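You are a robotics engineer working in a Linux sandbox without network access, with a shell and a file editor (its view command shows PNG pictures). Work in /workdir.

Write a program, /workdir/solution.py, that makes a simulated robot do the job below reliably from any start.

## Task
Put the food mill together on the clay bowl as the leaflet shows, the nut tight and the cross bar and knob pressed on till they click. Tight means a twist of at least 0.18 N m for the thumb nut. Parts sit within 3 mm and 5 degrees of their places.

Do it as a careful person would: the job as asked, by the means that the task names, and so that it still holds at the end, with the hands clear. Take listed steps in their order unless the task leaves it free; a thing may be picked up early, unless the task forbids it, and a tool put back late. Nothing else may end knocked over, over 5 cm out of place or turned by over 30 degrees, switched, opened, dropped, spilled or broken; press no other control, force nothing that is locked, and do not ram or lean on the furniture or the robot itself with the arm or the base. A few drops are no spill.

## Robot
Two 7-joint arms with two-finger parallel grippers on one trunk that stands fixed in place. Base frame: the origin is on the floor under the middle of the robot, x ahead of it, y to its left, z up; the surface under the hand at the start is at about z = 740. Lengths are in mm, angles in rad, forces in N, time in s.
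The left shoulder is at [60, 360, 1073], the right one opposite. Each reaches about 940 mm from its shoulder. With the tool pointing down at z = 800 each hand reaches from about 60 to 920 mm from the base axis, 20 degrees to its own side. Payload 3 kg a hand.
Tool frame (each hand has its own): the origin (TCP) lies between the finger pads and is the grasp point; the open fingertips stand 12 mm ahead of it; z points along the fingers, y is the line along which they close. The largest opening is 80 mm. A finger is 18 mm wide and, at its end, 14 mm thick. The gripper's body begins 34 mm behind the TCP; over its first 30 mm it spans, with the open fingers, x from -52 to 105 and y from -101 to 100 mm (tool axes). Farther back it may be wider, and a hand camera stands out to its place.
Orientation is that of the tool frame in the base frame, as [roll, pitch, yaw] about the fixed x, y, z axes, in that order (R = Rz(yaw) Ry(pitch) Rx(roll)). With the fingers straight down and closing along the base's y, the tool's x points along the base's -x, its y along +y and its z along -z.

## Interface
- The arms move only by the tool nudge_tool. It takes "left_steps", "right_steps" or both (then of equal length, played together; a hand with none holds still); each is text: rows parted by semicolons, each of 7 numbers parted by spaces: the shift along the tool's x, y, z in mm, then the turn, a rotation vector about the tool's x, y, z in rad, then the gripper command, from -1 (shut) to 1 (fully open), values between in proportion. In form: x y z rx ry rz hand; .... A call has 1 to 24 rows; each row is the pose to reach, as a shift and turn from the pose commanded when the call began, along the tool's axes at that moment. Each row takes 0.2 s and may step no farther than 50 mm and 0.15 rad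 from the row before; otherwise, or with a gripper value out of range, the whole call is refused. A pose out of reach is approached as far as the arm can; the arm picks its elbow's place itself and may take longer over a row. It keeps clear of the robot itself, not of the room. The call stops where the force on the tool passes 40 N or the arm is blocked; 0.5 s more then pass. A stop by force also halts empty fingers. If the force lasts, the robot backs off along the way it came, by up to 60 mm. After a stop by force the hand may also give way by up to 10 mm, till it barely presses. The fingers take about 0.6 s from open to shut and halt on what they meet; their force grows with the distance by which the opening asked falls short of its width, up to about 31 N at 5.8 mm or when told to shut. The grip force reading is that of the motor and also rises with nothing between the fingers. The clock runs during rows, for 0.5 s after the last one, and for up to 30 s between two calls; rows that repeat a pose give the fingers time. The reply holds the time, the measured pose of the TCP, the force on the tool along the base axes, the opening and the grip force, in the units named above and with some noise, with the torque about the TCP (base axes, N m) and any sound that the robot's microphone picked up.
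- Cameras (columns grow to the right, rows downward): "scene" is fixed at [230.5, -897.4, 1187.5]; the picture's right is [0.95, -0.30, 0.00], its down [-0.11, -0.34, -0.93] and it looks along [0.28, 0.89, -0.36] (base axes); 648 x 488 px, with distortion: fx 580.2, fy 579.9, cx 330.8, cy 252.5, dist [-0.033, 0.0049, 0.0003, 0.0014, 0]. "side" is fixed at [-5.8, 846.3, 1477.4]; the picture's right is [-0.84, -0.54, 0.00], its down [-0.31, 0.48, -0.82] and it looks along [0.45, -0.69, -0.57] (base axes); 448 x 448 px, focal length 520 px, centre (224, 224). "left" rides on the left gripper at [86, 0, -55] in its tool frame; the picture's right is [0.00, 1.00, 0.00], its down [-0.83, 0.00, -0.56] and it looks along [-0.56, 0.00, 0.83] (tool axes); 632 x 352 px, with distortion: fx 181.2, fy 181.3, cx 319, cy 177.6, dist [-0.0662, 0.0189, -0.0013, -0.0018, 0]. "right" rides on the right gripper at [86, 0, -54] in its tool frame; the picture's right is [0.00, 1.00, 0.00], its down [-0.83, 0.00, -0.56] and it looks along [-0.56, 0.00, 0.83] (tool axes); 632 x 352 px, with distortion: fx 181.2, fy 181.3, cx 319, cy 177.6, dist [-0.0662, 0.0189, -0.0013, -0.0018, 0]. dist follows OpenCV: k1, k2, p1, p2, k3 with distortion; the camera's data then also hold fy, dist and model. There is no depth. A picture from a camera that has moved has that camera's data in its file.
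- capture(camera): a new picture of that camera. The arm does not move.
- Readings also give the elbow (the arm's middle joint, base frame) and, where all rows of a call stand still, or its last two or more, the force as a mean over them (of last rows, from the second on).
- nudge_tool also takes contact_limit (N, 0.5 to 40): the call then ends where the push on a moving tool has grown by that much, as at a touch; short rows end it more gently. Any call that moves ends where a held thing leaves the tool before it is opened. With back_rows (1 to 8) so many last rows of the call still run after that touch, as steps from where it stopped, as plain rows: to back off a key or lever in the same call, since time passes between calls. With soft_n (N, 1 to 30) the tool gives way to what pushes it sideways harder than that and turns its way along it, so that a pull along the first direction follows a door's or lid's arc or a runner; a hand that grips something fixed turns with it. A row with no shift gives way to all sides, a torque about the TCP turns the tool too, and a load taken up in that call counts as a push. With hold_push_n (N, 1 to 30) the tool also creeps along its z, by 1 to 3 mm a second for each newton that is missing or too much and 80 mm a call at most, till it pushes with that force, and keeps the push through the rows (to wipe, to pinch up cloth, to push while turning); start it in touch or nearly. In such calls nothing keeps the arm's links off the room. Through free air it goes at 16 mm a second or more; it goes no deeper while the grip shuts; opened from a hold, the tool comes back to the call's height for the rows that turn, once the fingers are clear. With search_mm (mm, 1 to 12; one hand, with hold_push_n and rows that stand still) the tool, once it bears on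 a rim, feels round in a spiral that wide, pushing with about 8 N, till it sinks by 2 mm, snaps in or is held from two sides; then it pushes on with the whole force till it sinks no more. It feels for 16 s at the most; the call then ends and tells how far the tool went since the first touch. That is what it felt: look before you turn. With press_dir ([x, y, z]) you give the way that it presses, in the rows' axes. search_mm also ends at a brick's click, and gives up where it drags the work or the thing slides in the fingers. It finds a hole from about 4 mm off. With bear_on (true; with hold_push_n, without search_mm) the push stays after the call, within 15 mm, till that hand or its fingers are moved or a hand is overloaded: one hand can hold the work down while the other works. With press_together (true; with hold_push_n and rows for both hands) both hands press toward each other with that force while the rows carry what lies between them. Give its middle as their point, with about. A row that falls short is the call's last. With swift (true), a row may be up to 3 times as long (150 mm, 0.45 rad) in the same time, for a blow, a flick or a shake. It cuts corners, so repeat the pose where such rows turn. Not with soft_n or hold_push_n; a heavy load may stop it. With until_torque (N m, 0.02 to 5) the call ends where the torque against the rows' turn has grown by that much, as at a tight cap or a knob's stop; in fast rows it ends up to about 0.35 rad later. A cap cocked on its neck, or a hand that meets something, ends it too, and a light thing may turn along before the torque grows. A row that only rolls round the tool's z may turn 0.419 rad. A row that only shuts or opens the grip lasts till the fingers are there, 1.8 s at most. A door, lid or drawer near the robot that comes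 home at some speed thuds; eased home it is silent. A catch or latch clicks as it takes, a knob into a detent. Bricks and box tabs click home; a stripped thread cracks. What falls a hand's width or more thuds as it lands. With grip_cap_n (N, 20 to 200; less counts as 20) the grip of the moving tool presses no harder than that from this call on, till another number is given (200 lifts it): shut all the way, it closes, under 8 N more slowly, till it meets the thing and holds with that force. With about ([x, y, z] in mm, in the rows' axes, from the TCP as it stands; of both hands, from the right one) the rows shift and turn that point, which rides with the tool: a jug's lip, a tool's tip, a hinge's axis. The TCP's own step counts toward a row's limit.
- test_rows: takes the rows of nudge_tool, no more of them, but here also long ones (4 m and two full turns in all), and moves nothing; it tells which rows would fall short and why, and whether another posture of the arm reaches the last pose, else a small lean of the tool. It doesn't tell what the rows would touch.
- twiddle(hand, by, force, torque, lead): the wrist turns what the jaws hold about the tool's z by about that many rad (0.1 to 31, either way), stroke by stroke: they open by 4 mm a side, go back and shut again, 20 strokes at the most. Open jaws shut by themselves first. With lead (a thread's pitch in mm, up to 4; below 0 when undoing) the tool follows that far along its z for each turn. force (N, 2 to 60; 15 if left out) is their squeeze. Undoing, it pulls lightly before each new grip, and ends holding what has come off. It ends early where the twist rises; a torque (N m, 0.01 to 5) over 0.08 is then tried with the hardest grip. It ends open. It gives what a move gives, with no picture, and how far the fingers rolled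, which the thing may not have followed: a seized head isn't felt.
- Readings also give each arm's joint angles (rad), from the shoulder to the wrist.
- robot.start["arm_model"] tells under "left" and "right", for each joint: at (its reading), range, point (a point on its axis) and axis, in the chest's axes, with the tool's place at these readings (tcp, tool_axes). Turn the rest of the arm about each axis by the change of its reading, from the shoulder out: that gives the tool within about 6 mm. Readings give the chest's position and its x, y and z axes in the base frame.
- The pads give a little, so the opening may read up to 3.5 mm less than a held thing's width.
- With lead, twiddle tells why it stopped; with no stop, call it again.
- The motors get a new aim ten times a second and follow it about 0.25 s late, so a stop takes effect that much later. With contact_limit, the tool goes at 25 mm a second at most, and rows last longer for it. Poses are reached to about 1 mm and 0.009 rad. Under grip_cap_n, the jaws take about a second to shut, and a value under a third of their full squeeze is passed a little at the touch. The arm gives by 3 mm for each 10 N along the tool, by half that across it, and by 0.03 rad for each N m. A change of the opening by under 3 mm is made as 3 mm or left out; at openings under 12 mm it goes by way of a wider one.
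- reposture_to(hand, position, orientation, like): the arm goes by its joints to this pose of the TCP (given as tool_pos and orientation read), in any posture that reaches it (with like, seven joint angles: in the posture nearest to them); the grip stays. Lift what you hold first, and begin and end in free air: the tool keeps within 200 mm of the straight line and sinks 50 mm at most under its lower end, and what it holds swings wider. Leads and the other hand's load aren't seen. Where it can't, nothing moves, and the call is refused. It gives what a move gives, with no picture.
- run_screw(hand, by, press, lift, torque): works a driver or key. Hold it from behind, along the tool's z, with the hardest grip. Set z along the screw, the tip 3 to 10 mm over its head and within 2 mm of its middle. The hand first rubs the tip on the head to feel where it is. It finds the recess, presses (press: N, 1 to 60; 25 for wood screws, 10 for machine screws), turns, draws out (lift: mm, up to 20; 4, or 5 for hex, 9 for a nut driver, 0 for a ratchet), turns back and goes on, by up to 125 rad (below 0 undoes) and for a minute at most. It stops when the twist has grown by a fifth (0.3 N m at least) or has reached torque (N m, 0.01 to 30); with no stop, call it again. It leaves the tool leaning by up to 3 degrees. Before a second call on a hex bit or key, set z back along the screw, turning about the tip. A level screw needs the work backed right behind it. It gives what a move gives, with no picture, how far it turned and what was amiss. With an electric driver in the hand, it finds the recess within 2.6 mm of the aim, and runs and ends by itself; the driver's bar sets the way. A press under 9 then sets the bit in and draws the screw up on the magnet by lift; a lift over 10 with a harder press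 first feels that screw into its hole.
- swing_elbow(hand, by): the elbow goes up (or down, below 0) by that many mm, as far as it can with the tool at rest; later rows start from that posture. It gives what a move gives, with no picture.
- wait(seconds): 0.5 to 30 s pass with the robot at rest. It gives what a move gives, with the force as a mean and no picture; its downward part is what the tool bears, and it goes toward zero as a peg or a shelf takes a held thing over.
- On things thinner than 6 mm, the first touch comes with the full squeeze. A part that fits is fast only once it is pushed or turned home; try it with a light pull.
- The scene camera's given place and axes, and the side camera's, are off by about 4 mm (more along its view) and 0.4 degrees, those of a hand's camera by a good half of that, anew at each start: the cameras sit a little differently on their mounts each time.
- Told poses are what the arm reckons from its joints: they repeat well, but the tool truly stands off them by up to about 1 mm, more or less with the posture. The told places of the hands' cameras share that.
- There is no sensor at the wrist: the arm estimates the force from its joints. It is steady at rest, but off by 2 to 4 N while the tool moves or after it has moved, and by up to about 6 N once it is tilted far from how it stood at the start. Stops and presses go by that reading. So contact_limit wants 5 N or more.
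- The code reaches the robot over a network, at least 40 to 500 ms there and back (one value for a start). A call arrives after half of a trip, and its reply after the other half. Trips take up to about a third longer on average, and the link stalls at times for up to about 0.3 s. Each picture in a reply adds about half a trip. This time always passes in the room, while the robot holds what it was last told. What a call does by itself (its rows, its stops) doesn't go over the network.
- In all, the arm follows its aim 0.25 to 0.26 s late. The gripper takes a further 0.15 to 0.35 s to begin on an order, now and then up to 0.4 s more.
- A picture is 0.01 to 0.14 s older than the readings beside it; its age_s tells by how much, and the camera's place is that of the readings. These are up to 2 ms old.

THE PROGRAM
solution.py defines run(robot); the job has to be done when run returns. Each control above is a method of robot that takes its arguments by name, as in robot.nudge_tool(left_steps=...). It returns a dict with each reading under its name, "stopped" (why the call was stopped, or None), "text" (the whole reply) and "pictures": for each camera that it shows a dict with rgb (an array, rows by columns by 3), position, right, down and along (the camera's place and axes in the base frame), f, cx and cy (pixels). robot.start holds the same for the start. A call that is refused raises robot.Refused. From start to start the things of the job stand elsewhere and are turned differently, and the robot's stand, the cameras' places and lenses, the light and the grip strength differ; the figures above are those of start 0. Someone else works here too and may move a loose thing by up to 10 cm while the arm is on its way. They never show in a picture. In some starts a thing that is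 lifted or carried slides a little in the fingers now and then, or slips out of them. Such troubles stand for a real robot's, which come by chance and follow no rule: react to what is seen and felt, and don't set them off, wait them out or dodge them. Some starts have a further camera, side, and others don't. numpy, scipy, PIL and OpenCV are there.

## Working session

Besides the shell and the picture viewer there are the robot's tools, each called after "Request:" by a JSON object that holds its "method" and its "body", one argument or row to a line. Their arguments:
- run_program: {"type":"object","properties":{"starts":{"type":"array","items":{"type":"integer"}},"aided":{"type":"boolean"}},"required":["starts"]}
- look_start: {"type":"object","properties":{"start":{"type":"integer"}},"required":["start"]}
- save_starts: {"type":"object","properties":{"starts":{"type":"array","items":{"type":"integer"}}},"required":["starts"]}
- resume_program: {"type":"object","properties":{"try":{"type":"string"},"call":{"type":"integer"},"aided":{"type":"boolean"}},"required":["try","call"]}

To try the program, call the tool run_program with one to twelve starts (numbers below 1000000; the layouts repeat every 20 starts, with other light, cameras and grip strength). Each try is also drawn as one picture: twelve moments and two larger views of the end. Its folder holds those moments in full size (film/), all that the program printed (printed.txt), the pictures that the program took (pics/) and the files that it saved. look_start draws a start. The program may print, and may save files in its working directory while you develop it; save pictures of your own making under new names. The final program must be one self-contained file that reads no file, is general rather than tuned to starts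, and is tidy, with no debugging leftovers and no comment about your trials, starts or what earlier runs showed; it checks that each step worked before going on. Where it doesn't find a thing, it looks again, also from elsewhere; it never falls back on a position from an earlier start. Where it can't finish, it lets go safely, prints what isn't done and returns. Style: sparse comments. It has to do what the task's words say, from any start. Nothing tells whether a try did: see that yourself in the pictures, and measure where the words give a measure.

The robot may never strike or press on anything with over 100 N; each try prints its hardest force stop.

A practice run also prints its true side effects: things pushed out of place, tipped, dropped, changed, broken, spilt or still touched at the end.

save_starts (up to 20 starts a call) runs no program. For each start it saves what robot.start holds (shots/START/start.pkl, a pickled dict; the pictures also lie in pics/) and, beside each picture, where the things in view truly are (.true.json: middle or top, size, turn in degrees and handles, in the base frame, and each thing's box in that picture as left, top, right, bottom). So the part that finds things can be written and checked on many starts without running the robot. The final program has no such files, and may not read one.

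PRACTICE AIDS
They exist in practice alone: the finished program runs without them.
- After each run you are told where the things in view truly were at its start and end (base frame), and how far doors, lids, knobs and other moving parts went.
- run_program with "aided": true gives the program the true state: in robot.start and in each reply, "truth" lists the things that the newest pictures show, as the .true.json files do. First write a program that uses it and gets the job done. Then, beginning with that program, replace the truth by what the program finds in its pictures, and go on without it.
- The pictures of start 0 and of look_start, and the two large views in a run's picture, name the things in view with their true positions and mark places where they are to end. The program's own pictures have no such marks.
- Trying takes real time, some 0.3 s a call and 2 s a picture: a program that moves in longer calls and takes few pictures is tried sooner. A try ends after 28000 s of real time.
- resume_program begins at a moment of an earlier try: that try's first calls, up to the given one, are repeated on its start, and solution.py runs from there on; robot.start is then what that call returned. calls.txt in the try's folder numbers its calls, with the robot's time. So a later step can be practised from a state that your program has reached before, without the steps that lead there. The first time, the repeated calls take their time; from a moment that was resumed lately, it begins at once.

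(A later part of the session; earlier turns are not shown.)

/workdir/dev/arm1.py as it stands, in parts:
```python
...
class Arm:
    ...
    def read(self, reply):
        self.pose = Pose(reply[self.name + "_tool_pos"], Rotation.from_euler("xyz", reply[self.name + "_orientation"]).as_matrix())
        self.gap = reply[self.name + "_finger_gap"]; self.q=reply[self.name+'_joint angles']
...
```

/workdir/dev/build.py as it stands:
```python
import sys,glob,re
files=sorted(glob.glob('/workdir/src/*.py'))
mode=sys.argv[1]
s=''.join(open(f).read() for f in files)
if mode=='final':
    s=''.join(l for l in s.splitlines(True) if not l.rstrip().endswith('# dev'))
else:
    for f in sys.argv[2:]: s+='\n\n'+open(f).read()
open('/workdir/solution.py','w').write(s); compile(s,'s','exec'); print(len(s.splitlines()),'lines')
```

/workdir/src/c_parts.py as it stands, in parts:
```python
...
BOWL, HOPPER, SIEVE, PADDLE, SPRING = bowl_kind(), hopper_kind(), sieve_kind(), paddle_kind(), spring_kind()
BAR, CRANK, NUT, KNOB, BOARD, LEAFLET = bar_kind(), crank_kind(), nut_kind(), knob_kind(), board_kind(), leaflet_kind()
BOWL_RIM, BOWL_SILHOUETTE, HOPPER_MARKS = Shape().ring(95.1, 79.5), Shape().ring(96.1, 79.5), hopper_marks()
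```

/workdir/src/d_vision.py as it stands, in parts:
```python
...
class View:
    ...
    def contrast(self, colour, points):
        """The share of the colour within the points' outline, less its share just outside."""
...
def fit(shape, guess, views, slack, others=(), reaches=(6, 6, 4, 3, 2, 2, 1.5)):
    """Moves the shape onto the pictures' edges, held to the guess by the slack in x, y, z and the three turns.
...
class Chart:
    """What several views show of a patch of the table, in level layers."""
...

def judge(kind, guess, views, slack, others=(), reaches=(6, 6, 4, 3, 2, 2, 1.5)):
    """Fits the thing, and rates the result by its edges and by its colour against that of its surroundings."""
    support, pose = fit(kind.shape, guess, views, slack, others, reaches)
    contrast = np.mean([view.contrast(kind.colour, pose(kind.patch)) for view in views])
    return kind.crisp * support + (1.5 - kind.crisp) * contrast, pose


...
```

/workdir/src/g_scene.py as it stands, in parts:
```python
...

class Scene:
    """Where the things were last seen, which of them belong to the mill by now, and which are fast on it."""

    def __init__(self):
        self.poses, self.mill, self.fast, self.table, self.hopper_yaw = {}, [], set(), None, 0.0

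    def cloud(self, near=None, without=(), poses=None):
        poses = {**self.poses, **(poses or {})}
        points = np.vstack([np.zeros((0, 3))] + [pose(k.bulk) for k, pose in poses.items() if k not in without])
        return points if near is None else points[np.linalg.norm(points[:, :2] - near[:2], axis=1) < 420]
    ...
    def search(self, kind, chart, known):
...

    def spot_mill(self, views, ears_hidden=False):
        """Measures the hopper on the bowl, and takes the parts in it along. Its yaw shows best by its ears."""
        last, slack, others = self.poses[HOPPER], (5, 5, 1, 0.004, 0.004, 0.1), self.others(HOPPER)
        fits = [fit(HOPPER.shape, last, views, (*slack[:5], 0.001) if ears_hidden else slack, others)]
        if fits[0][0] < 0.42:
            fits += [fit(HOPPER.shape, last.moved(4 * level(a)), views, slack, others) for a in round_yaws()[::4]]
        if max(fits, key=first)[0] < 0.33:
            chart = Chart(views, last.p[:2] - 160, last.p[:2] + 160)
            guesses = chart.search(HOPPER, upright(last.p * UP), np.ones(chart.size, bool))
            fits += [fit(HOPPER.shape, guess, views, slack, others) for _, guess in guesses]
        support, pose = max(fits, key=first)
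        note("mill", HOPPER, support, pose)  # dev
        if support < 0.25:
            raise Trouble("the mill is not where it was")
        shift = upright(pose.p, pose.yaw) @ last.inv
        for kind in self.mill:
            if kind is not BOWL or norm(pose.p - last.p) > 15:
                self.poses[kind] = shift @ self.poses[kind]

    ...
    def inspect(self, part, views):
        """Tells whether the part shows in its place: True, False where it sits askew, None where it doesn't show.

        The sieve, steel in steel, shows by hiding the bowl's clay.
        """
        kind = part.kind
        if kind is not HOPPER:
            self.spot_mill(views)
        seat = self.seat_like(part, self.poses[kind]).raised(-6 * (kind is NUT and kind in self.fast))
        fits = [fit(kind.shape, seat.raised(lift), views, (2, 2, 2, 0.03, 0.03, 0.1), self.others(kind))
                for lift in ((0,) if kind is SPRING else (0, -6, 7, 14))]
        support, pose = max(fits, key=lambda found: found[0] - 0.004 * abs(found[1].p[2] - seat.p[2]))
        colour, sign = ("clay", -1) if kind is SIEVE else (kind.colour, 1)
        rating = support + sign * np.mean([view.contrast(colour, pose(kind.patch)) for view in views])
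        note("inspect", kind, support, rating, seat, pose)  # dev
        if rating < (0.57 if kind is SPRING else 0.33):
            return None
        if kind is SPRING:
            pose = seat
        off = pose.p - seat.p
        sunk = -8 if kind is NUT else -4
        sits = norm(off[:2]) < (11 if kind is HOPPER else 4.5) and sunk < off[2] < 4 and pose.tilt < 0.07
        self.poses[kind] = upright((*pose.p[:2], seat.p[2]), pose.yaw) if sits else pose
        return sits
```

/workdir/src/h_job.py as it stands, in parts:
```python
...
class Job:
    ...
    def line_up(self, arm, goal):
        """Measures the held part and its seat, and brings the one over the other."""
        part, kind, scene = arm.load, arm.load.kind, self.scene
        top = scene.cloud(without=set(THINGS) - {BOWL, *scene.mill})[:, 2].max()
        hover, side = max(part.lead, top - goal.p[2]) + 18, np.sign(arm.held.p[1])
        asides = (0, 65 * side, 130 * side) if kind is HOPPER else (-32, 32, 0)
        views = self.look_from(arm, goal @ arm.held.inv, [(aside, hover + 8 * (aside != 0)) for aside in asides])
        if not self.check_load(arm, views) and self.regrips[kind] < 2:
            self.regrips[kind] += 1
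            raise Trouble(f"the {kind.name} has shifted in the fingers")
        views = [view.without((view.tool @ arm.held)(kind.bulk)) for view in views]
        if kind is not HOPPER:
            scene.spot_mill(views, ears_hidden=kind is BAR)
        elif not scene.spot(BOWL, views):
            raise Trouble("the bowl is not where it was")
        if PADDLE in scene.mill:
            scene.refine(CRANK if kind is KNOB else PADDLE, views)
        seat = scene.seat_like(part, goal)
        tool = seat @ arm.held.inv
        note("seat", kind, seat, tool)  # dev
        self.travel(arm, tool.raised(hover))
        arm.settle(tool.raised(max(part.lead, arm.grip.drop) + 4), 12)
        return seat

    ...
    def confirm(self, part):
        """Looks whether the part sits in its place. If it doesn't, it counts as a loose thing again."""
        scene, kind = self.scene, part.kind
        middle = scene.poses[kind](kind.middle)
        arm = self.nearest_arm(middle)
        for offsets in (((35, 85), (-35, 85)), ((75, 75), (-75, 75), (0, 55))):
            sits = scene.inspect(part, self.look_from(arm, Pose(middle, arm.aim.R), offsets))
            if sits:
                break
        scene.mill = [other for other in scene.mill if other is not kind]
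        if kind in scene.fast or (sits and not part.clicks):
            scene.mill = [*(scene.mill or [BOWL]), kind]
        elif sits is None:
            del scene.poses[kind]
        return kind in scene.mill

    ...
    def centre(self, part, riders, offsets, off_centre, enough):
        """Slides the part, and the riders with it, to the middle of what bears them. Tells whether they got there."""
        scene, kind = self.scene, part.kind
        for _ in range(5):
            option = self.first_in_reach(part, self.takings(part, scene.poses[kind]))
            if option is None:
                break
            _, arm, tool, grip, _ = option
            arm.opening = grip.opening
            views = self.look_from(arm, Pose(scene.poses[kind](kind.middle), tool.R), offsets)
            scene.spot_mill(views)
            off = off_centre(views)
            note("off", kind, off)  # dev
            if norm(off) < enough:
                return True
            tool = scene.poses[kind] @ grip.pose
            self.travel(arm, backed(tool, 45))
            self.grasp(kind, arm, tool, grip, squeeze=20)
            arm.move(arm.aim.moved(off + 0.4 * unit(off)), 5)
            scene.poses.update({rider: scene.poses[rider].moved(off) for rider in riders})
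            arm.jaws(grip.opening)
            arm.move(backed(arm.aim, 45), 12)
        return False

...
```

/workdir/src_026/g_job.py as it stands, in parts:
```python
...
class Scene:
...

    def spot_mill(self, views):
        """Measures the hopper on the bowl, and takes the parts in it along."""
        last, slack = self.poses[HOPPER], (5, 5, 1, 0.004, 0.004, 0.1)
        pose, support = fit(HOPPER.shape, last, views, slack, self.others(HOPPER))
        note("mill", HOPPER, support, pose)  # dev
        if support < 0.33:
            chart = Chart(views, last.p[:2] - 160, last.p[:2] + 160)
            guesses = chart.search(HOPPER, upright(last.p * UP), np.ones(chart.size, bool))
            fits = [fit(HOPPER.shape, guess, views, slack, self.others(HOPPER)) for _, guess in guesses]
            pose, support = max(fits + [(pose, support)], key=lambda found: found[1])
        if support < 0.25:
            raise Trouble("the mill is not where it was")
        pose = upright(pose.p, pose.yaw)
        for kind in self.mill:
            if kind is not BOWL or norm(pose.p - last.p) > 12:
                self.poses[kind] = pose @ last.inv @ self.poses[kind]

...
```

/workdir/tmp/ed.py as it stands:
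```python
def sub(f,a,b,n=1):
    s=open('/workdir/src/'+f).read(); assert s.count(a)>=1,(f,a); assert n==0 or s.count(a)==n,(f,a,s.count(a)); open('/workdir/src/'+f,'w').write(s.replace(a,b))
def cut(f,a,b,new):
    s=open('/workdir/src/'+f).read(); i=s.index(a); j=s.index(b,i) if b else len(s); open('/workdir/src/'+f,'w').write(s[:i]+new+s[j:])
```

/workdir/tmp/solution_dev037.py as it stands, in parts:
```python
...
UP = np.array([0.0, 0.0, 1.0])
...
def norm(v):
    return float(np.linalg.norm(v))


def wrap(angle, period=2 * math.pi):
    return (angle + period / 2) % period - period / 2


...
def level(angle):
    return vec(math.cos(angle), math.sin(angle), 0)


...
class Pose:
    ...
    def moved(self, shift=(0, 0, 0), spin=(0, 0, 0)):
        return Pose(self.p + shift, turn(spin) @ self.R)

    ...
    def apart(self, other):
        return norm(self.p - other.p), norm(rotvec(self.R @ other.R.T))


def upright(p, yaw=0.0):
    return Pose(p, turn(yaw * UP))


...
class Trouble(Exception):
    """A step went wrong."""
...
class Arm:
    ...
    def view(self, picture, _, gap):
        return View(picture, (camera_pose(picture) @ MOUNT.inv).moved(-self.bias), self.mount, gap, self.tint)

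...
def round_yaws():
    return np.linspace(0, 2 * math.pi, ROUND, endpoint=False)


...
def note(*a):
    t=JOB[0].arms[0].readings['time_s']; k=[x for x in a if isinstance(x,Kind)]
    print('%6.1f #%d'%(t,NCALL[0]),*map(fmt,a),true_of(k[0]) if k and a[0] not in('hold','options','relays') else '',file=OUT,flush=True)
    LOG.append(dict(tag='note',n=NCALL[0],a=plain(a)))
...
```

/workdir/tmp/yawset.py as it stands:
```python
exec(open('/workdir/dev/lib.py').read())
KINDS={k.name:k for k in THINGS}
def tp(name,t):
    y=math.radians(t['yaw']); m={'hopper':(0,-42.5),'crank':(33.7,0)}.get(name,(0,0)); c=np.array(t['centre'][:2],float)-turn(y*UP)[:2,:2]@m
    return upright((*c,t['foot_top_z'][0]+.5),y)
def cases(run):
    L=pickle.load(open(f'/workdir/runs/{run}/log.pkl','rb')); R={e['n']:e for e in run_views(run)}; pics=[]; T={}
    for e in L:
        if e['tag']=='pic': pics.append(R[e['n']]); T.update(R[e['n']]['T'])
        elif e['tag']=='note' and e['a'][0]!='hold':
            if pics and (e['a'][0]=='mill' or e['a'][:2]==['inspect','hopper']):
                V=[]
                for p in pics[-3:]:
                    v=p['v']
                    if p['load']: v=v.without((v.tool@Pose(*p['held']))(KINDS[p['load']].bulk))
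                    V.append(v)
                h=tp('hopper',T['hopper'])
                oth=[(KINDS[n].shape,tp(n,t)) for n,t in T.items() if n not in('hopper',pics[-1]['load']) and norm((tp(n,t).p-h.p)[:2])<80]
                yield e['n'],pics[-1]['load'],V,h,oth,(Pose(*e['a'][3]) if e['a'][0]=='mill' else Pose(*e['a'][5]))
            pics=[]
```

```bash
cd /workdir && python3 - <<'EOF'
exec(open('tmp/ed.py').read())
sub('g_scene.py','''class Scene:
''','''def fit_hopper(guess, views, others):
    """The hopper's rings tell its place. Its yaw is looked for apart, since the rings fit in any yaw."""
    pose = fit(HOPPER.shape, guess, views, (5, 5, 1, 0.004, 0.004, 0.001), others)[1]
    fits = [fit(HOPPER_MARKS, pose @ upright((0, 0, 0), yaw), views, (0, 0, 0, 0, 0, 0.03), others, (3, 2))
            for yaw in np.linspace(-0.3, 0.3, 21)]
    marks, pose = max(fits, key=lambda found: found[0] + 0.3 * standout("green", found[1](HOPPER.patch[::7]), views))
    support, pose = fit(HOPPER.shape, pose, views, (2, 2, 1, 0.004, 0.004, 0.02), others, (3, 2, 1.5))
    return (marks + support) / 2, pose


class Scene:
''')
cut('g_scene.py','    def spot_mill(self','        support, pose = max(fits, key=first)\n        note("mill"','''    def spot_mill(self, views):
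        """Measures the hopper on the bowl, and takes the parts in it along."""
        last, others = self.poses[HOPPER], self.others(HOPPER)
        fits = [fit_hopper(last, views, others)]
        if fits[0][0] < 0.45:
            fits += [fit_hopper(last.moved(4 * level(a)), views, others) for a in round_yaws()[::6]]
        if max(fits, key=first)[0] < 0.36:
            chart = Chart(views, last.p[:2] - 160, last.p[:2] + 160)
            guesses = chart.search(HOPPER, upright(last.p * UP), np.ones(chart.size, bool))
            fits += [fit_hopper(guess, views, others) for _, guess in guesses]
''')
sub('g_scene.py','rating = support + sign * np.mean([view.contrast(colour, pose(kind.patch)) for view in views])','rating = support + sign * standout(colour, pose(kind.patch), views)')
sub('d_vision.py','''def judge(kind''','''def standout(colour, points, views):
    return np.mean([view.contrast(colour, points) for view in views])


def judge(kind''')
sub('d_vision.py','''    contrast = np.mean([view.contrast(kind.colour, pose(kind.patch)) for view in views])
    return kind.crisp * support + (1.5 - kind.crisp) * contrast, pose''','''    return kind.crisp * support + (1.5 - kind.crisp) * standout(kind.colour, pose(kind.patch), views), pose''')
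sub('h_job.py','scene.spot_mill(views, ears_hidden=kind is BAR)','scene.spot_mill(views)')
sub('g_scene.py','''        self.poses[kind] = upright((*pose.p[:2], seat.p[2]), pose.yaw) if sits else pose
''','''        sits = bool(sits and (kind is not BAR or pose.apart(seat)[1] < 0.08))
        self.poses[kind] = upright((*pose.p[:2], seat.p[2]), pose.yaw) if sits else pose
''')
sub('h_job.py','''        scene.mill = [other for other in scene.mill if other is not kind]
''','''        if kind in scene.fast and sits is False:
            raise Trouble(f"the {kind.name} is fast but sits askew")
        scene.mill = [other for other in scene.mill if other is not kind]
''')
EOF
cat > tmp/v4.py <<'EOF'
exec(open('/workdir/tmp/yawset.py').read())
import random
for run in sys.argv[1:]:
    out=[]
    for n,load,V,h,oth,old in cases(run):
        r=[]
        for d,a in ((1,.05),(4,.2),(3,.8)):
            S=Scene(); S.others=lambda k,oth=oth:oth; S.mill=[HOPPER]; S.poses={HOPPER:h.moved(d*level(random.random()*7),random.choice((-1,1))*a*UP)}
            sup=[]; note=lambda *x: sup.append(x[2])
            try: S.spot_mill(V); q=S.poses[HOPPER]; e=(norm((q.p-h.p)[:2]),abs(math.degrees(wrap(q.yaw-h.yaw))))
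            except Trouble: e=(99,99)
            r.append((sup[0],*e))
        r=np.array(r); out.append(r)
        if r[:,1].max()>2.2 or r[:,2].max()>1.2: print('   ',run,n,load,r.round(2).tolist())
    out=np.array(out); print(run,len(out),'min support %.2f'%out[:,0,0].min(),'xy max %.1f'%out[:,0,1].max(),'yaw max %.1f'%out[:,0,2].max(),flush=True)
EOF
(python3 tmp/v4.py 038_start54 037_start48 038_start52 037_start43 > tmp/o1.txt 2>&1 & python3 tmp/v4.py 038_start58 038_start59 037_start45 037_start50 > tmp/o2.txt 2>&1; wait); cat tmp/o1.txt tmp/o2.txt
```

```text
    038_start54 167 spring [[0.41, 0.85, 0.29], [0.41, 0.91, 0.26], [0.2, 99.0, 99.0]]
    038_start54 177 None [[0.39, 1.13, 0.04], [0.41, 1.06, 0.15], [0.18, 99.0, 99.0]]
    038_start54 250 crank [[0.7, 0.91, 0.23], [0.45, 4.17, 1.66], [0.43, 3.78, 0.91]]
    038_start54 538 knob [[0.43, 0.82, 0.11], [0.39, 0.62, 0.08], [0.22, 99.0, 99.0]]
    038_start54 550 None [[0.42, 0.57, 0.28], [0.43, 0.53, 0.28], [0.22, 99.0, 99.0]]
038_start54 18 min support 0.39 xy max 1.3 yaw max 0.3
037_start48 20 min support 0.48 xy max 0.9 yaw max 0.7
    038_start52 138 paddle [[0.6, 1.61, 0.29], [0.6, 1.62, 0.28], [0.29, 1.56, 43.4]]
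    038_start52 179 spring [[0.49, 0.34, 0.11], [0.49, 0.37, 0.11], [0.22, 99.0, 99.0]]
    038_start52 192 None [[0.5, 0.41, 0.09], [0.5, 0.42, 0.1], [0.26, 0.42, 33.76]]
    038_start52 596 knob [[0.52, 0.59, 0.62], [0.53, 0.58, 0.61], [0.26, 0.59, 31.09]]
    038_start52 608 None [[0.5, 0.81, 0.3], [0.5, 0.81, 0.34], [0.21, 99.0, 99.0]]
038_start52 19 min support 0.49 xy max 1.6 yaw max 0.6
    037_start43 214 crank [[0.67, 0.96, 0.6], [0.68, 0.95, 0.6], [0.37, 5.2, 1.62]]
    037_start43 246 nut [[0.44, 0.85, 0.53], [0.44, 0.83, 0.54], [0.21, 99.0, 99.0]]
    037_start43 255 None [[0.49, 1.26, 0.58], [0.48, 1.25, 0.58], [0.21, 99.0, 99.0]]
    037_start43 513 knob [[0.46, 1.88, 0.04], [0.47, 4.13, 1.28], [0.23, 99.0, 99.0]]
    037_start43 526 None [[0.48, 2.01, 0.08], [0.43, 2.01, 0.15], [0.22, 99.0, 99.0]]
037_start43 19 min support 0.44 xy max 2.0 yaw max 0.7
    038_start58 606 knob [[0.45, 1.05, 0.61], [0.45, 1.05, 0.62], [0.24, 99.0, 99.0]]
    038_start58 618 None [[0.52, 0.9, 0.72], [0.53, 0.91, 0.72], [0.23, 99.0, 99.0]]
038_start58 21 min support 0.45 xy max 2.1 yaw max 0.7
    038_start59 71 sieve [[0.66, 0.77, 0.27], [0.66, 0.76, 0.27], [0.39, 0.82, 28.66]]
    038_start59 100 paddle [[0.69, 0.32, 0.16], [0.69, 0.38, 0.14], [0.38, 5.18, 1.81]]
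    038_start59 181 bar [[0.69, 0.55, 0.05], [0.5, 3.08, 0.63], [0.69, 0.53, 0.04]]
    038_start59 215 crank [[0.74, 0.43, 0.31], [0.57, 2.42, 0.86], [0.74, 0.41, 0.28]]
    038_start59 517 knob [[0.64, 0.11, 0.32], [0.63, 0.12, 0.33], [0.3, 0.12, 33.58]]
    038_start59 529 None [[0.57, 0.17, 0.6], [0.57, 0.4, 0.52], [0.24, 99.0, 99.0]]
038_start59 19 min support 0.53 xy max 1.7 yaw max 0.6
    037_start45 51 None [[0.7, 0.43, 0.76], [0.7, 0.44, 0.77], [0.36, 0.41, 59.83]]
    037_start45 125 None [[0.58, 0.81, 0.8], [0.58, 0.8, 0.8], [0.23, 99.0, 99.0]]
    037_start45 221 None [[0.61, 0.61, 0.35], [0.53, 2.62, 0.28], [0.62, 0.58, 0.09]]
    037_start45 506 knob [[0.67, 0.45, 0.04], [0.53, 2.67, 0.35], [0.68, 0.45, 0.06]]
037_start45 19 min support 0.48 xy max 0.8 yaw max 0.8
    037_start50 244 crank [[0.74, 0.94, 0.5], [0.47, 4.13, 0.64], [0.75, 0.93, 0.42]]
037_start50 21 min support 0.52 xy max 1.7 yaw max 0.9
```

```bash
cd /workdir && python3 - <<'EOF'
exec(open('tmp/ed.py').read())
cut('g_scene.py','def fit_hopper','class Scene:','''def fit_hopper(guess, views, others):
    """The hopper's rings fit in any yaw, and the rim's two edges are easily taken for each other: both take a search."""
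    def by_marks(yaw):
        support, found = fit(HOPPER_MARKS, rings @ upright((0, 0, 0), yaw), views, (0, 0, 0, 0, 0, 0.03), others, (3, 2))
        return support + 0.3 * standout("green", found(HOPPER.patch[::7]), views) - 0.05 * abs(yaw), found

    rings = fit(HOPPER.shape, guess, views, (5, 5, 1, 0.004, 0.004, 0), others)[1]
    for span in (0.3, math.pi):
        rating, pose = max(map(by_marks, np.arange(-span, span, 0.03)), key=first)
        if rating > 0.42:
            break
    starts = [pose] + [pose.moved(4 * level(a)) for a in round_yaws()[::4]]
    return max((fit(HOPPER.shape, start, views, (5, 5, 1, 0.004, 0.004, 0.03), others) for start in starts), key=first)


''')
sub('g_scene.py','''        if fits[0][0] < 0.45:
            fits += [fit_hopper(last.moved(4 * level(a)), views, others) for a in round_yaws()[::6]]
        if max(fits, key=first)[0] < 0.36:
''','''        if fits[0][0] < 0.33:
''')
EOF
time (python3 tmp/v4.py 038_start54 037_start48 038_start52 037_start43 > tmp/o1.txt 2>&1 & python3 tmp/v4.py 038_start58 038_start59 037_start45 037_start50 > tmp/o2.txt 2>&1; wait); cat tmp/o1.txt tmp/o2.txt
```

```text
038_start54 18 min support 0.43 xy max 1.3 yaw max 0.3
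037_start48 20 min support 0.47 xy max 0.9 yaw max 0.7
038_start52 19 min support 0.50 xy max 1.6 yaw max 0.6
037_start43 19 min support 0.46 xy max 2.0 yaw max 0.7
    038_start58 345 nut [[0.6, 2.07, 0.6], [0.6, 2.09, 0.62], [0.6, 2.2, 0.56]]
038_start58 21 min support 0.51 xy max 2.1 yaw max 0.7
038_start59 19 min support 0.53 xy max 1.7 yaw max 0.5
037_start45 19 min support 0.49 xy max 0.8 yaw max 0.8
037_start50 21 min support 0.51 xy max 1.7 yaw max 0.9
real	6m29.603s
user	12m37.085s
sys	0m2.152s
```

```bash
cd /workdir
cat > tmp/chk.py <<'EOF'
import pickle,sys,re,math,numpy as np
N={'clay bowl':'bowl','mill hopper':'hopper','sieve disc':'sieve','mill paddle':'paddle','mill spring':'spring','cross bar':'bar','crank arm':'crank','thumb nut':'nut','crank knob':'knob'}
def R(y): y=math.radians(y); return np.array([[math.cos(y),-math.sin(y)],[math.sin(y),math.cos(y)]])
def w(a,p): return (a+p/2)%p-p/2
def report(T):
    c={n:np.array(t[0][:2],float)-R(t[1])@{'hopper':(0,-42.5),'crank':(33.7,0)}.get(n,(0,0)) for n,t in T.items()}
    Z=dict(hopper=832,sieve=805,paddle=843,spring=843,bar=865,crank=884,nut=887,knob=898); out=[]; bad=False
    for n,b in (('hopper','bowl'),('sieve','hopper'),('paddle','hopper'),('spring','paddle'),('bar','hopper'),('crank','paddle'),('nut','paddle'),('knob','crank')):
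        if n not in c or b not in c: out.append(n+' ?'); bad=True; continue
        d=np.linalg.norm(c[n]-c[b]-(R(T[b][1])@(68,0) if n=='knob' else 0)); dz=T[n][0][2]-Z[n]; s=f'{n} {d:.1f}'+(f'z{dz:+.0f}' if abs(dz)>1 else ''); bad|=d>2.8 or abs(dz)>1.5
        if n in('bar','crank'): a=w(T[n][1]-T[b][1],180 if n=='bar' else 90); s+=f' {a:+.0f}deg'; bad|=abs(a)>4
        out.append(s)
    return ('BAD ' if bad else 'ok  ')+' | '.join(out)
if __name__=='__main__':
  for run in sys.argv[1:]:
    try: L=pickle.load(open(run+'/log.pkl','rb'))
    except Exception as e: print(run,e); continue
    T={}
    for e in L:
        if e['tag']=='pic':
            for t in e['truth'] or []:
                if t['name'] in N: T[N[t['name']]]=(t['centre'],t['yaw'])
    s=open(run+'/log.txt').read(); print(run[5:],report(T))
    taps={k:s.count(' down '+k) for k in N.values() if s.count(' down '+k)>1}
    tw=[max(map(float,m.split())) for m in re.findall(r' stroke \d+ \[(.*)\]',s)]
    print('     taps',taps,'strokes',len(tw),'peak %.2f'%max(tw,default=0),re.findall(r'TROUBLE (.*) ',s),set(re.findall(r'heard: ([\w ,]+?)[\'\n]',s)))
EOF
python3 tmp/chk.py runs/033_* runs/037_* runs/038_*; python3 dev/build.py dev dev/hooks.py
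```

```text
033_start42 BAD hopper 0.7 | sieve 0.7 | paddle 0.7 | spring 1.4 | bar 0.7 +0deg | crank 0.5 +6deg | nut 0.0 | knob 0.4
     taps {'bar': 17} strokes 29 peak 0.45 [] {'snap'}
033_start44 BAD hopper 0.3 | sieve 1.3 | paddle 0.3 | spring 1.0 | bar 0.3 +0deg | crank 0.9 +8deg | nut 0.0 | knob 0.5
     taps {} strokes 31 peak 0.55 [] {'snap'}
033_start49 BAD hopper 1.1 | sieve 1.1 | paddle 1.1 | spring 1.0 | bar 0.5 +0deg | crank 1.2 +5deg | nut 0.0 | knob 0.3
     taps {} strokes 31 peak 0.62 [] {'snap'}
033_start55 BAD hopper 0.4 | sieve 0.4 | paddle 0.8 | spring 1.0 | bar 0.8 +0deg | crank 0.3 +6deg | nut 0.0 | knob 0.4
     taps {'knob': 2} strokes 30 peak 0.42 [] {'snap'}
033_start57 BAD hopper 0.6 | sieve 0.9 | paddle 0.6 | spring 1.0 | bar 0.9 +0deg | crank 0.5 +7deg | nut 0.0 | knob 0.5
     taps {'knob': 5} strokes 33 peak 0.51 [] {'snap'}
037_start43 ok  hopper 0.1 | sieve 0.1 | paddle 1.0 | spring 0.0 | bar 0.1 +0deg | crank 0.5 +1deg | nut 0.0 | knob 0.5
     taps {'bar': 2} strokes 34 peak 0.39 [] {'snap'}
037_start45 ok  hopper 0.4 | sieve 1.5 | paddle 1.5 | spring 1.4 | bar 0.8 -1deg | crank 1.2 +0deg | nut 0.0 | knob 0.6
     taps {} strokes 33 peak 0.48 [] {'snap'}
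037_start48 ok  hopper 0.7 | sieve 0.8 | paddle 1.7 | spring 0.0 | bar 0.8 +0deg | crank 1.4 +1deg | nut 0.0 | knob 0.5
     taps {} strokes 34 peak 0.66 [] {'snap'}
037_start50 ok  hopper 1.5 | sieve 0.9 | paddle 0.6 | spring 1.4 | bar 0.6 +0deg | crank 0.8 +1deg | nut 0.0 | knob 0.8
     taps {'knob': 5} strokes 34 peak 0.43 [] {'snap'}
037_start51 ok  hopper 0.6 | sieve 0.6 | paddle 2.0 | spring 0.0 | bar 0.6 +0deg | crank 1.4 +1deg | nut 0.0 | knob 0.3
     taps {} strokes 34 peak 0.44 [] {'snap'}
038_start52 ok  hopper 0.9 | sieve 0.6 | paddle 1.4 | spring 1.4 | bar 0.6 +0deg | crank 0.9 +1deg | nut 0.0 | knob 0.4
     taps {'spring': 2} strokes 34 peak 0.63 ['the sieve slipped out of the fingers', 'the bar slipped out of the fingers'] {'snap'}
038_start53 ok  hopper 0.7 | sieve 1.2 | paddle 1.2 | spring 1.0 | bar 0.3 +0deg | crank 0.8 +1deg | nut 0.0 | knob 0.5
     taps {} strokes 34 peak 0.40 [] {'snap'}
038_start54 BAD hopper 1.0 | sieve 0.5 | paddle 0.5 | spring 1.0 | bar 0.5 -10deg | crank 0.4 -3deg | nut 0.0 | knob 0.8
     taps {'bar': 12} strokes 34 peak 0.38 ['the sieve slipped out of the fingers'] {'snap'}
038_start58 ok  hopper 0.3 | sieve 0.7 | paddle 0.3 | spring 1.4 | bar 0.3 +0deg | crank 0.7 +1deg | nut 0.0 | knob 1.1
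     taps {} strokes 34 peak 0.40 ['the spring slipped out of the fingers', 'the spring slipped out of the fingers'] {'snap'}
038_start59 ok  hopper 1.4 | sieve 0.6 | paddle 0.6 | spring 1.0 | bar 0.6 +0deg | crank 0.7 +1deg | nut 0.0 | knob 0.7
     taps {} strokes 33 peak 0.34 [] {'snap'}
1939 lines
```

Request:
{"method": "run_program", "body": {
  "starts": [54,60,61,62,64],
  "aided": true
}}

```text
start 54: the program ran to its end; ended at 1104 s after 375 calls; force stops 0; side effects: none; picture: runs/039_start54/film.png
truly, at the start (base frame, mm): clay bowl middle [456.0, -5.0, 781.0], turned -178.0 degrees; mill hopper middle [669.0, 332.0, 780.0], turned 46.0 degrees; sieve disc middle [379.0, 180.0, 750.0], turned 112.0 degrees; mill paddle middle [661.0, 7.0, 786.0], turned -146.0 degrees; mill spring middle [370.0, -154.0, 764.0], turned -176.0 degrees; crank arm middle [431.0, -292.0, 767.0], turned -122.0 degrees; cross bar middle [487.0, -243.0, 759.0], turned -88.0 degrees; thumb nut middle [647.0, -218.0, 747.0], turned 158.0 degrees; crank knob middle [537.0, -501.0, 759.0], turned 25.0 degrees; wide drying board middle [447.0, -264.0, 748.0], turned -88.0 degrees; instruction leaflet middle [821.0, -389.0, 873.0], turned -96.0 degrees
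truly, at the end (base frame, mm): clay bowl middle [456.0, -5.0, 781.0], turned -178.0 degrees; mill hopper middle [413.0, -5.0, 832.0], turned -90.0 degrees; sieve disc middle [456.0, -5.0, 805.0], turned -68.0 degrees; mill paddle middle [456.0, -5.0, 843.0], turned 89.0 degrees; mill spring middle [443.0, -30.0, 816.0], turned 129.0 degrees; crank arm middle [431.0, -292.0, 767.0], turned -122.0 degrees; cross bar middle [487.0, -243.0, 759.0], turned -88.0 degrees; thumb nut middle [647.0, -218.0, 747.0], turned 158.0 degrees; crank knob middle [537.0, -501.0, 759.0], turned 25.0 degrees; wide drying board middle [447.0, -264.0, 748.0], turned -88.0 degrees
Trying again: the spring slipped out of the fingers.
Trying again: the spring was not found.
Trying again: the spring was not found.
Trying again: the spring was not found.
Stopped because the spring was not found. Not done: fit the spring, fit the bar, fit the crank, fit the nut, fit the knob, tighten the nut, centre the mill.
cpu 376

start 60: the program ran to its end; ended at 1040 s after 563 calls; force stops 0; side effects: none; picture: runs/039_start60/film.png
truly, at the start (base frame, mm): clay bowl middle [462.0, 95.0, 781.0], turned -90.0 degrees; mill hopper middle [576.0, 420.0, 780.0], turned -176.0 degrees; sieve disc middle [353.0, 308.0, 750.0], turned -17.0 degrees; mill paddle middle [580.0, -110.0, 786.0], turned -90.0 degrees; mill spring middle [275.0, -259.0, 757.0], turned 86.0 degrees; crank arm middle [664.0, -91.0, 753.0], turned -77.0 degrees; cross bar middle [468.0, -207.0, 759.0], turned -96.0 degrees; thumb nut middle [551.0, -404.0, 747.0], turned 120.0 degrees; crank knob middle [618.0, -319.0, 759.0], turned -21.0 degrees; instruction leaflet middle [826.0, -193.0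, 873.0], turned -90.0 degrees; wide drying board middle [426.0, -223.0, 748.0], turned -96.0 degrees
truly, at the end (base frame, mm): clay bowl middle [462.0, 95.0, 781.0], turned -90.0 degrees; mill hopper middle [420.0, 85.0, 832.0], turned -77.0 degrees; sieve disc middle [463.0, 95.0, 805.0], turned 24.0 degrees; mill paddle middle [463.0, 94.0, 843.0], turned -79.0 degrees; mill spring middle [463.0, 95.0, 843.0], turned 8.0 degrees; crank arm middle [469.0, 62.0, 884.0], turned -78.0 degrees; cross bar middle [462.0, 95.0, 865.0], turned -77.0 degrees; thumb nut middle [463.0, 94.0, 887.0], turned 50.0 degrees; crank knob middle [476.0, 28.0, 898.0], turned -83.0 degrees
The food mill stands assembled on the bowl.
cpu 143

start 61: the program ran to its end; ended at 1059 s after 561 calls; force stops 0; side effects: none; picture: runs/039_start61/film.png
truly, at the start (base frame, mm): clay bowl middle [524.0, 185.0, 781.0], turned -94.0 degrees; mill hopper middle [593.0, 486.0, 780.0], turned -148.0 degrees; sieve disc middle [330.0, 330.0, 750.0], turned -91.0 degrees; mill paddle middle [551.0, -16.0, 786.0], turned 107.0 degrees; mill spring middle [335.0, 148.0, 757.0], turned -89.0 degrees; crank arm middle [301.0, 210.0, 753.0], turned -26.0 degrees; cross bar middle [415.0, -85.0, 759.0], turned -97.0 degrees; thumb nut middle [638.0, -147.0, 747.0], turned 99.0 degrees; crank knob middle [550.0, -222.0, 759.0], turned 24.0 degrees; instruction leaflet middle [820.0, -144.0, 873.0], turned -89.0 degrees; wide drying board middle [373.0, -100.0, 748.0], turned -97.0 degrees
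truly, at the end (base frame, mm): clay bowl middle [524.0, 185.0, 781.0], turned -94.0 degrees; mill hopper middle [565.0, 196.0, 832.0], turned 106.0 degrees; sieve disc middle [523.0, 185.0, 805.0], turned 165.0 degrees; mill paddle middle [523.0, 185.0, 843.0], turned 103.0 degrees; mill spring middle [523.0, 184.0, 843.0], turned 38.0 degrees; crank arm middle [515.0, 218.0, 884.0], turned 104.0 degrees; cross bar middle [524.0, 185.0, 865.0], turned -75.0 degrees; thumb nut middle [523.0, 185.0, 887.0], turned 71.0 degrees; crank knob middle [507.0, 251.0, 898.0], turned -170.0 degrees
The food mill stands assembled on the bowl.
cpu 152

start 62: the program ran to its end; ended at 1266 s after 599 calls; force stops 0; side effects: none; picture: runs/039_start62/film.png
truly, at the start (base frame, mm): clay bowl middle [533.0, 32.0, 781.0], turned -88.0 degrees; mill hopper middle [698.0, 329.0, 780.0], turned -163.0 degrees; sieve disc middle [342.0, 299.0, 750.0], turned 175.0 degrees; mill paddle middle [348.0, 7.0, 786.0], turned 25.0 degrees; mill spring middle [420.0, -395.0, 757.0], turned -95.0 degrees; crank arm middle [676.0, -19.0, 753.0], turned 95.0 degrees; cross bar middle [437.0, -202.0, 759.0], turned -88.0 degrees; thumb nut middle [537.0, -308.0, 747.0], turned 138.0 degrees; crank knob middle [326.0, -454.0, 759.0], turned -103.0 degrees; instruction leaflet middle [747.0, -328.0, 873.0], turned -100.0 degrees; wide drying board middle [398.0, -223.0, 748.0], turned -88.0 degrees
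truly, at the end (base frame, mm): clay bowl middle [533.0, 32.0, 781.0], turned -88.0 degrees; mill hopper middle [576.0, 31.0, 832.0], turned 88.0 degrees; sieve disc middle [533.0, 32.0, 805.0], turned -96.0 degrees; mill paddle middle [532.0, 33.0, 843.0], turned 92.0 degrees; mill spring middle [532.0, 32.0, 843.0], turned 128.0 degrees; crank arm middle [535.0, 66.0, 884.0], turned 86.0 degrees; cross bar middle [533.0, 32.0, 865.0], turned -92.0 degrees; thumb nut middle [532.0, 33.0, 887.0], turned 129.0 degrees; crank knob middle [538.0, 100.0, 898.0], turned 76.0 degrees
The food mill stands assembled on the bowl.
cpu 157

start 64: the program ran to its end; ended at 1033 s after 592 calls; force stops 0; side effects: none; picture: runs/039_start64/film.png
truly, at the start (base frame, mm): clay bowl middle [690.0, 176.0, 781.0], turned -177.0 degrees; mill hopper middle [731.0, 445.0, 780.0], turned -72.0 degrees; sieve disc middle [497.0, 131.0, 750.0], turned -60.0 degrees; mill paddle middle [659.0, -418.0, 786.0], turned -152.0 degrees; mill spring middle [403.0, -75.0, 750.0], turned 103.0 degrees; crank arm middle [627.0, -311.0, 753.0], turned 171.0 degrees; cross bar middle [546.0, -108.0, 759.0], turned -84.0 degrees; thumb nut middle [727.0, -77.0, 747.0], turned -8.0 degrees; crank knob middle [660.0, -183.0, 759.0], turned -136.0 degrees; wide drying board middle [509.0, -132.0, 748.0], turned -84.0 degrees; instruction leaflet middle [875.0, -150.0, 873.0], turned -90.0 degrees
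truly, at the end (base frame, mm): clay bowl middle [690.0, 176.0, 781.0], turned -177.0 degrees; mill hopper middle [649.0, 186.0, 832.0], turned -104.0 degrees; sieve disc middle [690.0, 176.0, 805.0], turned -169.0 degrees; mill paddle middle [691.0, 175.0, 843.0], turned 76.0 degrees; mill spring middle [690.0, 175.0, 843.0], turned -69.0 degrees; crank arm middle [682.0, 143.0, 884.0], turned -103.0 degrees; cross bar middle [690.0, 176.0, 865.0], turned -104.0 degrees; thumb nut middle [691.0, 175.0, 887.0], turned 171.0 degrees; crank knob middle [675.0, 110.0, 898.0], turned 166.0 degrees
Trying again: the bar slipped out of the fingers.
The food mill stands assembled on the bowl.
cpu 123
```

```bash
cd /workdir && python3 tmp/chk.py runs/039_*
```

```text
039_start54 BAD hopper 0.5 | sieve 0.5 | paddle 0.5 | spring 28.2z-27 | bar 240.1z-106 +2deg | crank 258.5z-117 -31deg | nut 286.1z-140 | knob 218.6z-139
     taps {} strokes 0 peak 0.00 ['the spring slipped out of the fingers', 'the spring was not found', 'the spring was not found', 'the spring was not found', 'the spring was not found'] set()
039_start60 ok  hopper 0.7 | sieve 1.6 | paddle 1.7 | spring 1.0 | bar 0.7 +0deg | crank 1.4 +1deg | nut 0.0 | knob 0.5
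     taps {} strokes 35 peak 0.55 [] {'snap'}
039_start61 ok  hopper 0.7 | sieve 1.4 | paddle 1.4 | spring 1.0 | bar 0.7 -1deg | crank 0.3 +1deg | nut 0.0 | knob 0.4
     taps {'bar': 6} strokes 34 peak 0.40 [] {'snap'}
039_start62 BAD hopper 0.7 | sieve 0.7 | paddle 1.6 | spring 1.0 | bar 0.7 +0deg | crank 0.9 -6deg | nut 0.0 | knob 0.6
     taps {'bar': 6} strokes 33 peak 0.50 [] {'snap'}
039_start64 ok  hopper 0.4 | sieve 0.4 | paddle 1.0 | spring 1.0 | bar 0.4 +0deg | crank 1.6 +1deg | nut 0.0 | knob 0.8
     taps {} strokes 34 peak 0.47 ['the bar slipped out of the fingers'] {'snap'}
```

```bash
cd /workdir; awk '/grasp spring/,/TROUBLE the spring was not/' runs/039_start54/log.txt | cut -c1-220 | head -50; grep ' stroke ' runs/039_start62/log.txt | tail -9;  grep ' stroke ' runs/038_start54/log.txt | tail -9
```

```text
 307.3 #139 grasp spring (370.1 -154.2 769.0 y60.0 t0.0,0.1)  TRUE(370.0 -154.0 747 y-176 t0)
      .  309.9 #140 r n9 (370.3 -154.1 769.3 y60.2 t-0.1,0.0) err 0.4 0.004 gap 32.3 F[-1.2, -0.2, 1.3] {'contact_limit': 7} 
      .  311.6 #141 r n2 (370.2 -154.3 769.2 y60.2 t-0.1,0.0) err 0.2 0.004 gap 20.4 F[-1.2, -0.2, 1.3] {'grip_cap_n': 200} 
      .  313.4 #142 r n5 (369.9 -154.3 793.5 y60.1 t-0.1,0.0) err 0.5 0.002 gap 20.4 F[0.2, -1.3, 0.7]  
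      .  317.1 #143 r n17 (454.4 -50.9 933.0 y20.2 t0.1,-0.0) err 19.6 0.099 gap 0.0 F[-0.4, -0.4, 0.1]  ['stopped in row 14 (right hand): the held thing left the tool; the commanded pose is now the measured one']
 317.1 #143 TROUBLE the spring slipped out of the fingers 
 317.1 #143 SLIP spring (454.1 -51.0 910.7 y-39.8 t0.1,-0.0)  TRUE(370.0 -154.0 747 y-176 t0)
      .  318.8 #144 r n4 (454.5 -50.9 973.0 y20.2 t0.1,-0.0) err 0.1 0.000 gap 32.0 F[-0.2, -2.2, -1.6]  
      .  320.8 #145 r n6 (444.1 28.2 928.8 y20.3 t0.1,-0.0) err 0.5 0.002 gap 32.0 F[0.6, -0.6, 1.0]  
      .  323.0 #147 r n4 (467.9 -38.0 928.6 y20.3 t0.1,-0.0) err 0.6 0.002 gap 32.0 F[-1.1, -0.4, 1.0]  
 323.0 #148 mill hopper 0.46 (455.4 -5.9 792.0 y-90.1 t0.0,0.1)  TRUE(455.5 -5.0 791 y-90 t0)
 323.0 #148 inspect spring 0.15 0.03 (455.6 -5.6 825.9 y-45.1 t0.0,0.0) (454.7 -7.7 825.4 y-45.1 t-0.2,0.2)  TRUE(443.0 -30.0 796 y129 t53)
      .  326.1 #149 r n5 (430.4 66.2 918.4 y20.3 t0.1,-0.0) err 0.5 0.002 gap 32.0 F[-0.5, 1.0, 0.1]  
      .  329.1 #151 r n8 (482.1 -75.4 918.2 y20.3 t0.1,-0.0) err 0.4 0.002 gap 32.0 F[-2.0, 1.3, 1.1]  
      .  331.5 #153 r n5 (456.0 -5.2 898.2 y20.3 t0.1,-0.0) err 0.5 0.002 gap 32.0 F[-0.9, 1.0, 1.0]  
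 331.5 #154 mill hopper 0.42 (455.5 -5.8 791.9 y-90.1 t-0.1,0.3)  TRUE(455.5 -5.0 791 y-90 t0)
 331.5 #154 inspect spring 0.18 0.14 (455.7 -5.5 825.8 y-45.1 t0.0,0.0) (453.4 -9.5 824.8 y-45.1 t-0.2,-0.6)  TRUE(443.0 -30.0 796 y129 t53)
      .  338.4 #155 r n22 (359.7 -539.9 1075.2 y-0.2 t9.6,-0.1) err 0.4 0.004 gap 32.0 F[0.3, -1.5, 2.5]  
      .  342.3 #156 l n15 (379.1 108.7 1076.4 y0.2 t9.6,-0.3) err 2.1 0.006 gap 79.3 F[1.2, -1.4, -0.6]  
      .  345.8 #158 l n11 (678.8 128.4 1076.6 y0.1 t9.8,-0.3) err 2.6 0.006 gap 79.3 F[1.1, -0.4, -0.6]  
      .  349.3 #160 l n11 (759.1 428.7 1076.7 y0.1 t9.8,-0.1) err 2.3 0.002 gap 79.3 F[0.9, -0.6, 0.0]  
      .  355.1 #162 l n22 (599.9 469.3 1076.8 y-68.9 t3.3,-9.3) err 1.9 0.007 gap 79.3 F[1.1, -0.5, 0.4]  
      .  360.4 #164 l n20 (359.8 539.1 1076.4 y0.1 t9.4,0.1) err 1.7 0.006 gap 79.3 F[0.2, 0.1, -0.3]  
      .  365.0 #166 r n15 (379.8 -110.0 1074.7 y0.2 t9.7,0.1) err 0.4 0.004 gap 79.7 F[-1.2, 0.4, 0.6]  
      .  368.6 #168 r n11 (680.2 -129.9 1075.3 y0.2 t9.7,0.1) err 0.4 0.004 gap 79.7 F[-0.7, -1.9, 1.1]  
      .  372.1 #170 r n11 (759.4 -430.0 1075.1 y0.3 t9.7,0.1) err 0.6 0.006 gap 79.7 F[0.4, -2.0, 2.1]  
      .  377.9 #172 r n22 (600.1 -470.5 1074.9 y68.9 t3.4,9.0) err 0.5 0.003 gap 79.7 F[-1.7, -0.9, 0.7]  
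      .  383.2 #174 r n20 (360.0 -540.0 1075.0 y-0.2 t9.4,0.1) err 0.0 0.007 gap 79.7 F[0.2, -1.0, 1.5]  
 383.2 #175 mill hopper 0.45 (455.1 -6.1 791.6 y-90.3 t-0.4,-0.0)  TRUE(455.5 -5.0 791 y-90 t0)
 383.2 #175 search board 0.91 (446.8 -265.9 738.9 y-88.3 t-0.2,0.1)  TRUE(447.0 -264.0 740 y-88 t0)
 383.2 #175 search leaflet 1.12 (819.7 -389.9 741.9 y-95.9 t-0.1,0.3)  TRUE(821.0 -389.0 740 y-96 t0)
 383.2 #175 search bar 0.81 (485.8 -244.1 753.8 y91.8 t-0.3,0.1)  TRUE(487.0 -243.0 755 y-88 t0)
 383.2 #175 search knob 1.02 (534.9 -502.4 741.0 y-0.0 t-0.2,0.0)  TRUE(537.0 -501.0 740 y25 t0)
 383.2 #175 search nut 0.86 (646.5 -219.5 739.3 y-0.0 t-0.0,0.1)  TRUE(647.0 -218.0 740 y158 t0)
 383.2 #175 search crank 0.85 (449.4 -266.8 748.3 y-120.9 t-4.4,8.7)  TRUE(448.9 -263.4 747 y-122 t9)
 383.2 #175 search spring 0.24 (437.9 -254.1 747.0 y0.0 t-0.0,-0.0)  TRUE(443.0 -30.0 796 y129 t53)
      .  411.5 #176 l n20 (448.7 -1.2 1076.1 y34.4 t7.8,5.4) err 2.1 0.003 gap 79.3 F[0.9, 0.6, -1.4]  
      .  417.2 #178 l n22 (618.8 18.5 1076.0 y-34.5 t8.2,-5.7) err 2.2 0.005 gap 79.3 F[0.2, -0.1, 0.2]  
      .  423.0 #180 l n22 (699.0 288.4 1076.2 y34.3 t8.0,5.4) err 2.2 0.002 gap 79.3 F[0.2, 0.2, -0.1]  
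      .  429.1 #182 l n24 (419.4 329.3 1076.9 y-40.2 t7.2,-6.2) err 2.1 0.004 gap 79.3 F[0.8, -0.3, -0.9]  
      .  432.8 #184 l n12 (358.7 539.1 1077.0 y-0.1 t9.5,-0.1) err 2.5 0.004 gap 79.3 F[0.8, 0.2, 0.2]  
      .  438.7 #186 r n20 (449.3 0.1 1074.9 y-34.6 t8.1,-5.5) err 0.7 0.004 gap 79.7 F[-1.9, -1.9, 1.9]  
      .  444.4 #188 r n22 (619.5 -20.5 1075.2 y34.2 t8.1,5.6) err 0.7 0.005 gap 79.7 F[-1.2, -1.2, 0.8]  
      .  450.2 #190 r n22 (700.0 -289.9 1074.8 y-34.3 t8.1,-5.3) err 0.2 0.004 gap 79.7 F[-1.5, -2.5, 1.1]  
      .  456.3 #192 r n24 (419.5 -330.2 1074.8 y40.3 t7.2,6.2) err 0.6 0.005 gap 79.7 F[-0.6, -1.7, 0.0]  
      .  460.1 #194 r n12 (359.8 -540.4 1074.5 y-0.1 t9.6,-0.4) err 0.7 0.007 gap 79.7 F[-1.7, 0.4, 0.4]  
 460.1 #195 mill hopper 0.44 (455.8 -5.2 791.0 y-90.2 t-0.2,-0.0)  TRUE(455.5 -5.0 791 y-90 t0)
 460.1 #195 search board 0.86 (447.4 -265.2 738.1 y-88.3 t-0.0,0.0)  TRUE(447.0 -264.0 740 y-88 t0)
 460.1 #195 search leaflet 1.06 (818.9 -389.1 742.1 y-95.9 t0.3,0.1)  TRUE(821.0 -389.0 740 y-96 t0)
 460.1 #195 search bar 0.85 (485.9 -242.8 755.4 y91.6 t-0.6,0.1)  TRUE(487.0 -243.0 755 y-88 t0)
 978.3 #443 stroke 25 [-0.01 -0.00] 12.50 
 987.6 #448 stroke 26 [-0.01 0.21] 13.00 
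1019.9 #469 stroke 29 [0.01 -0.01 -0.01 -0.01 0.01 0.01] 7.00 
1038.6 #483 stroke 30 [0.01 0.01 0.03 0.05 0.07 0.02] 7.00 
1054.8 #495 stroke 31 [0.07 -0.05 0.05 0.24] 7.00 
1076.8 #510 stroke 32 [0.01 0.08 0.05 0.07 0.08 0.10 0.10 0.13] 13.50 
1086.4 #516 stroke 33 [0.28 0.33] 13.50 
1097.1 #522 stroke 34 [0.00 0.37] 13.80 
1107.8 #529 stroke 35 [-0.18 0.12 0.50] 14.00 
 804.4 #431 stroke 26 [0.01 0.03] 12.80 
 813.6 #436 stroke 27 [0.08 0.12] 13.00 
 820.6 #440 stroke 28 [0.16] 13.20 
 848.7 #461 stroke 31 [0.01 0.02 0.00 0.03 0.02 0.09] 7.10 
 862.8 #473 stroke 32 [0.06 0.01 0.11 0.25] 7.10 
 881.9 #488 stroke 33 [0.00 0.09 0.10 0.08 0.13 0.16 0.17 0.16] 13.50 
 890.5 #494 stroke 34 [0.23 0.28] 13.80 
 899.4 #500 stroke 35 [0.00 0.38] 14.00 
 908.4 #506 stroke 36 [-0.01 0.35] 14.00 
```

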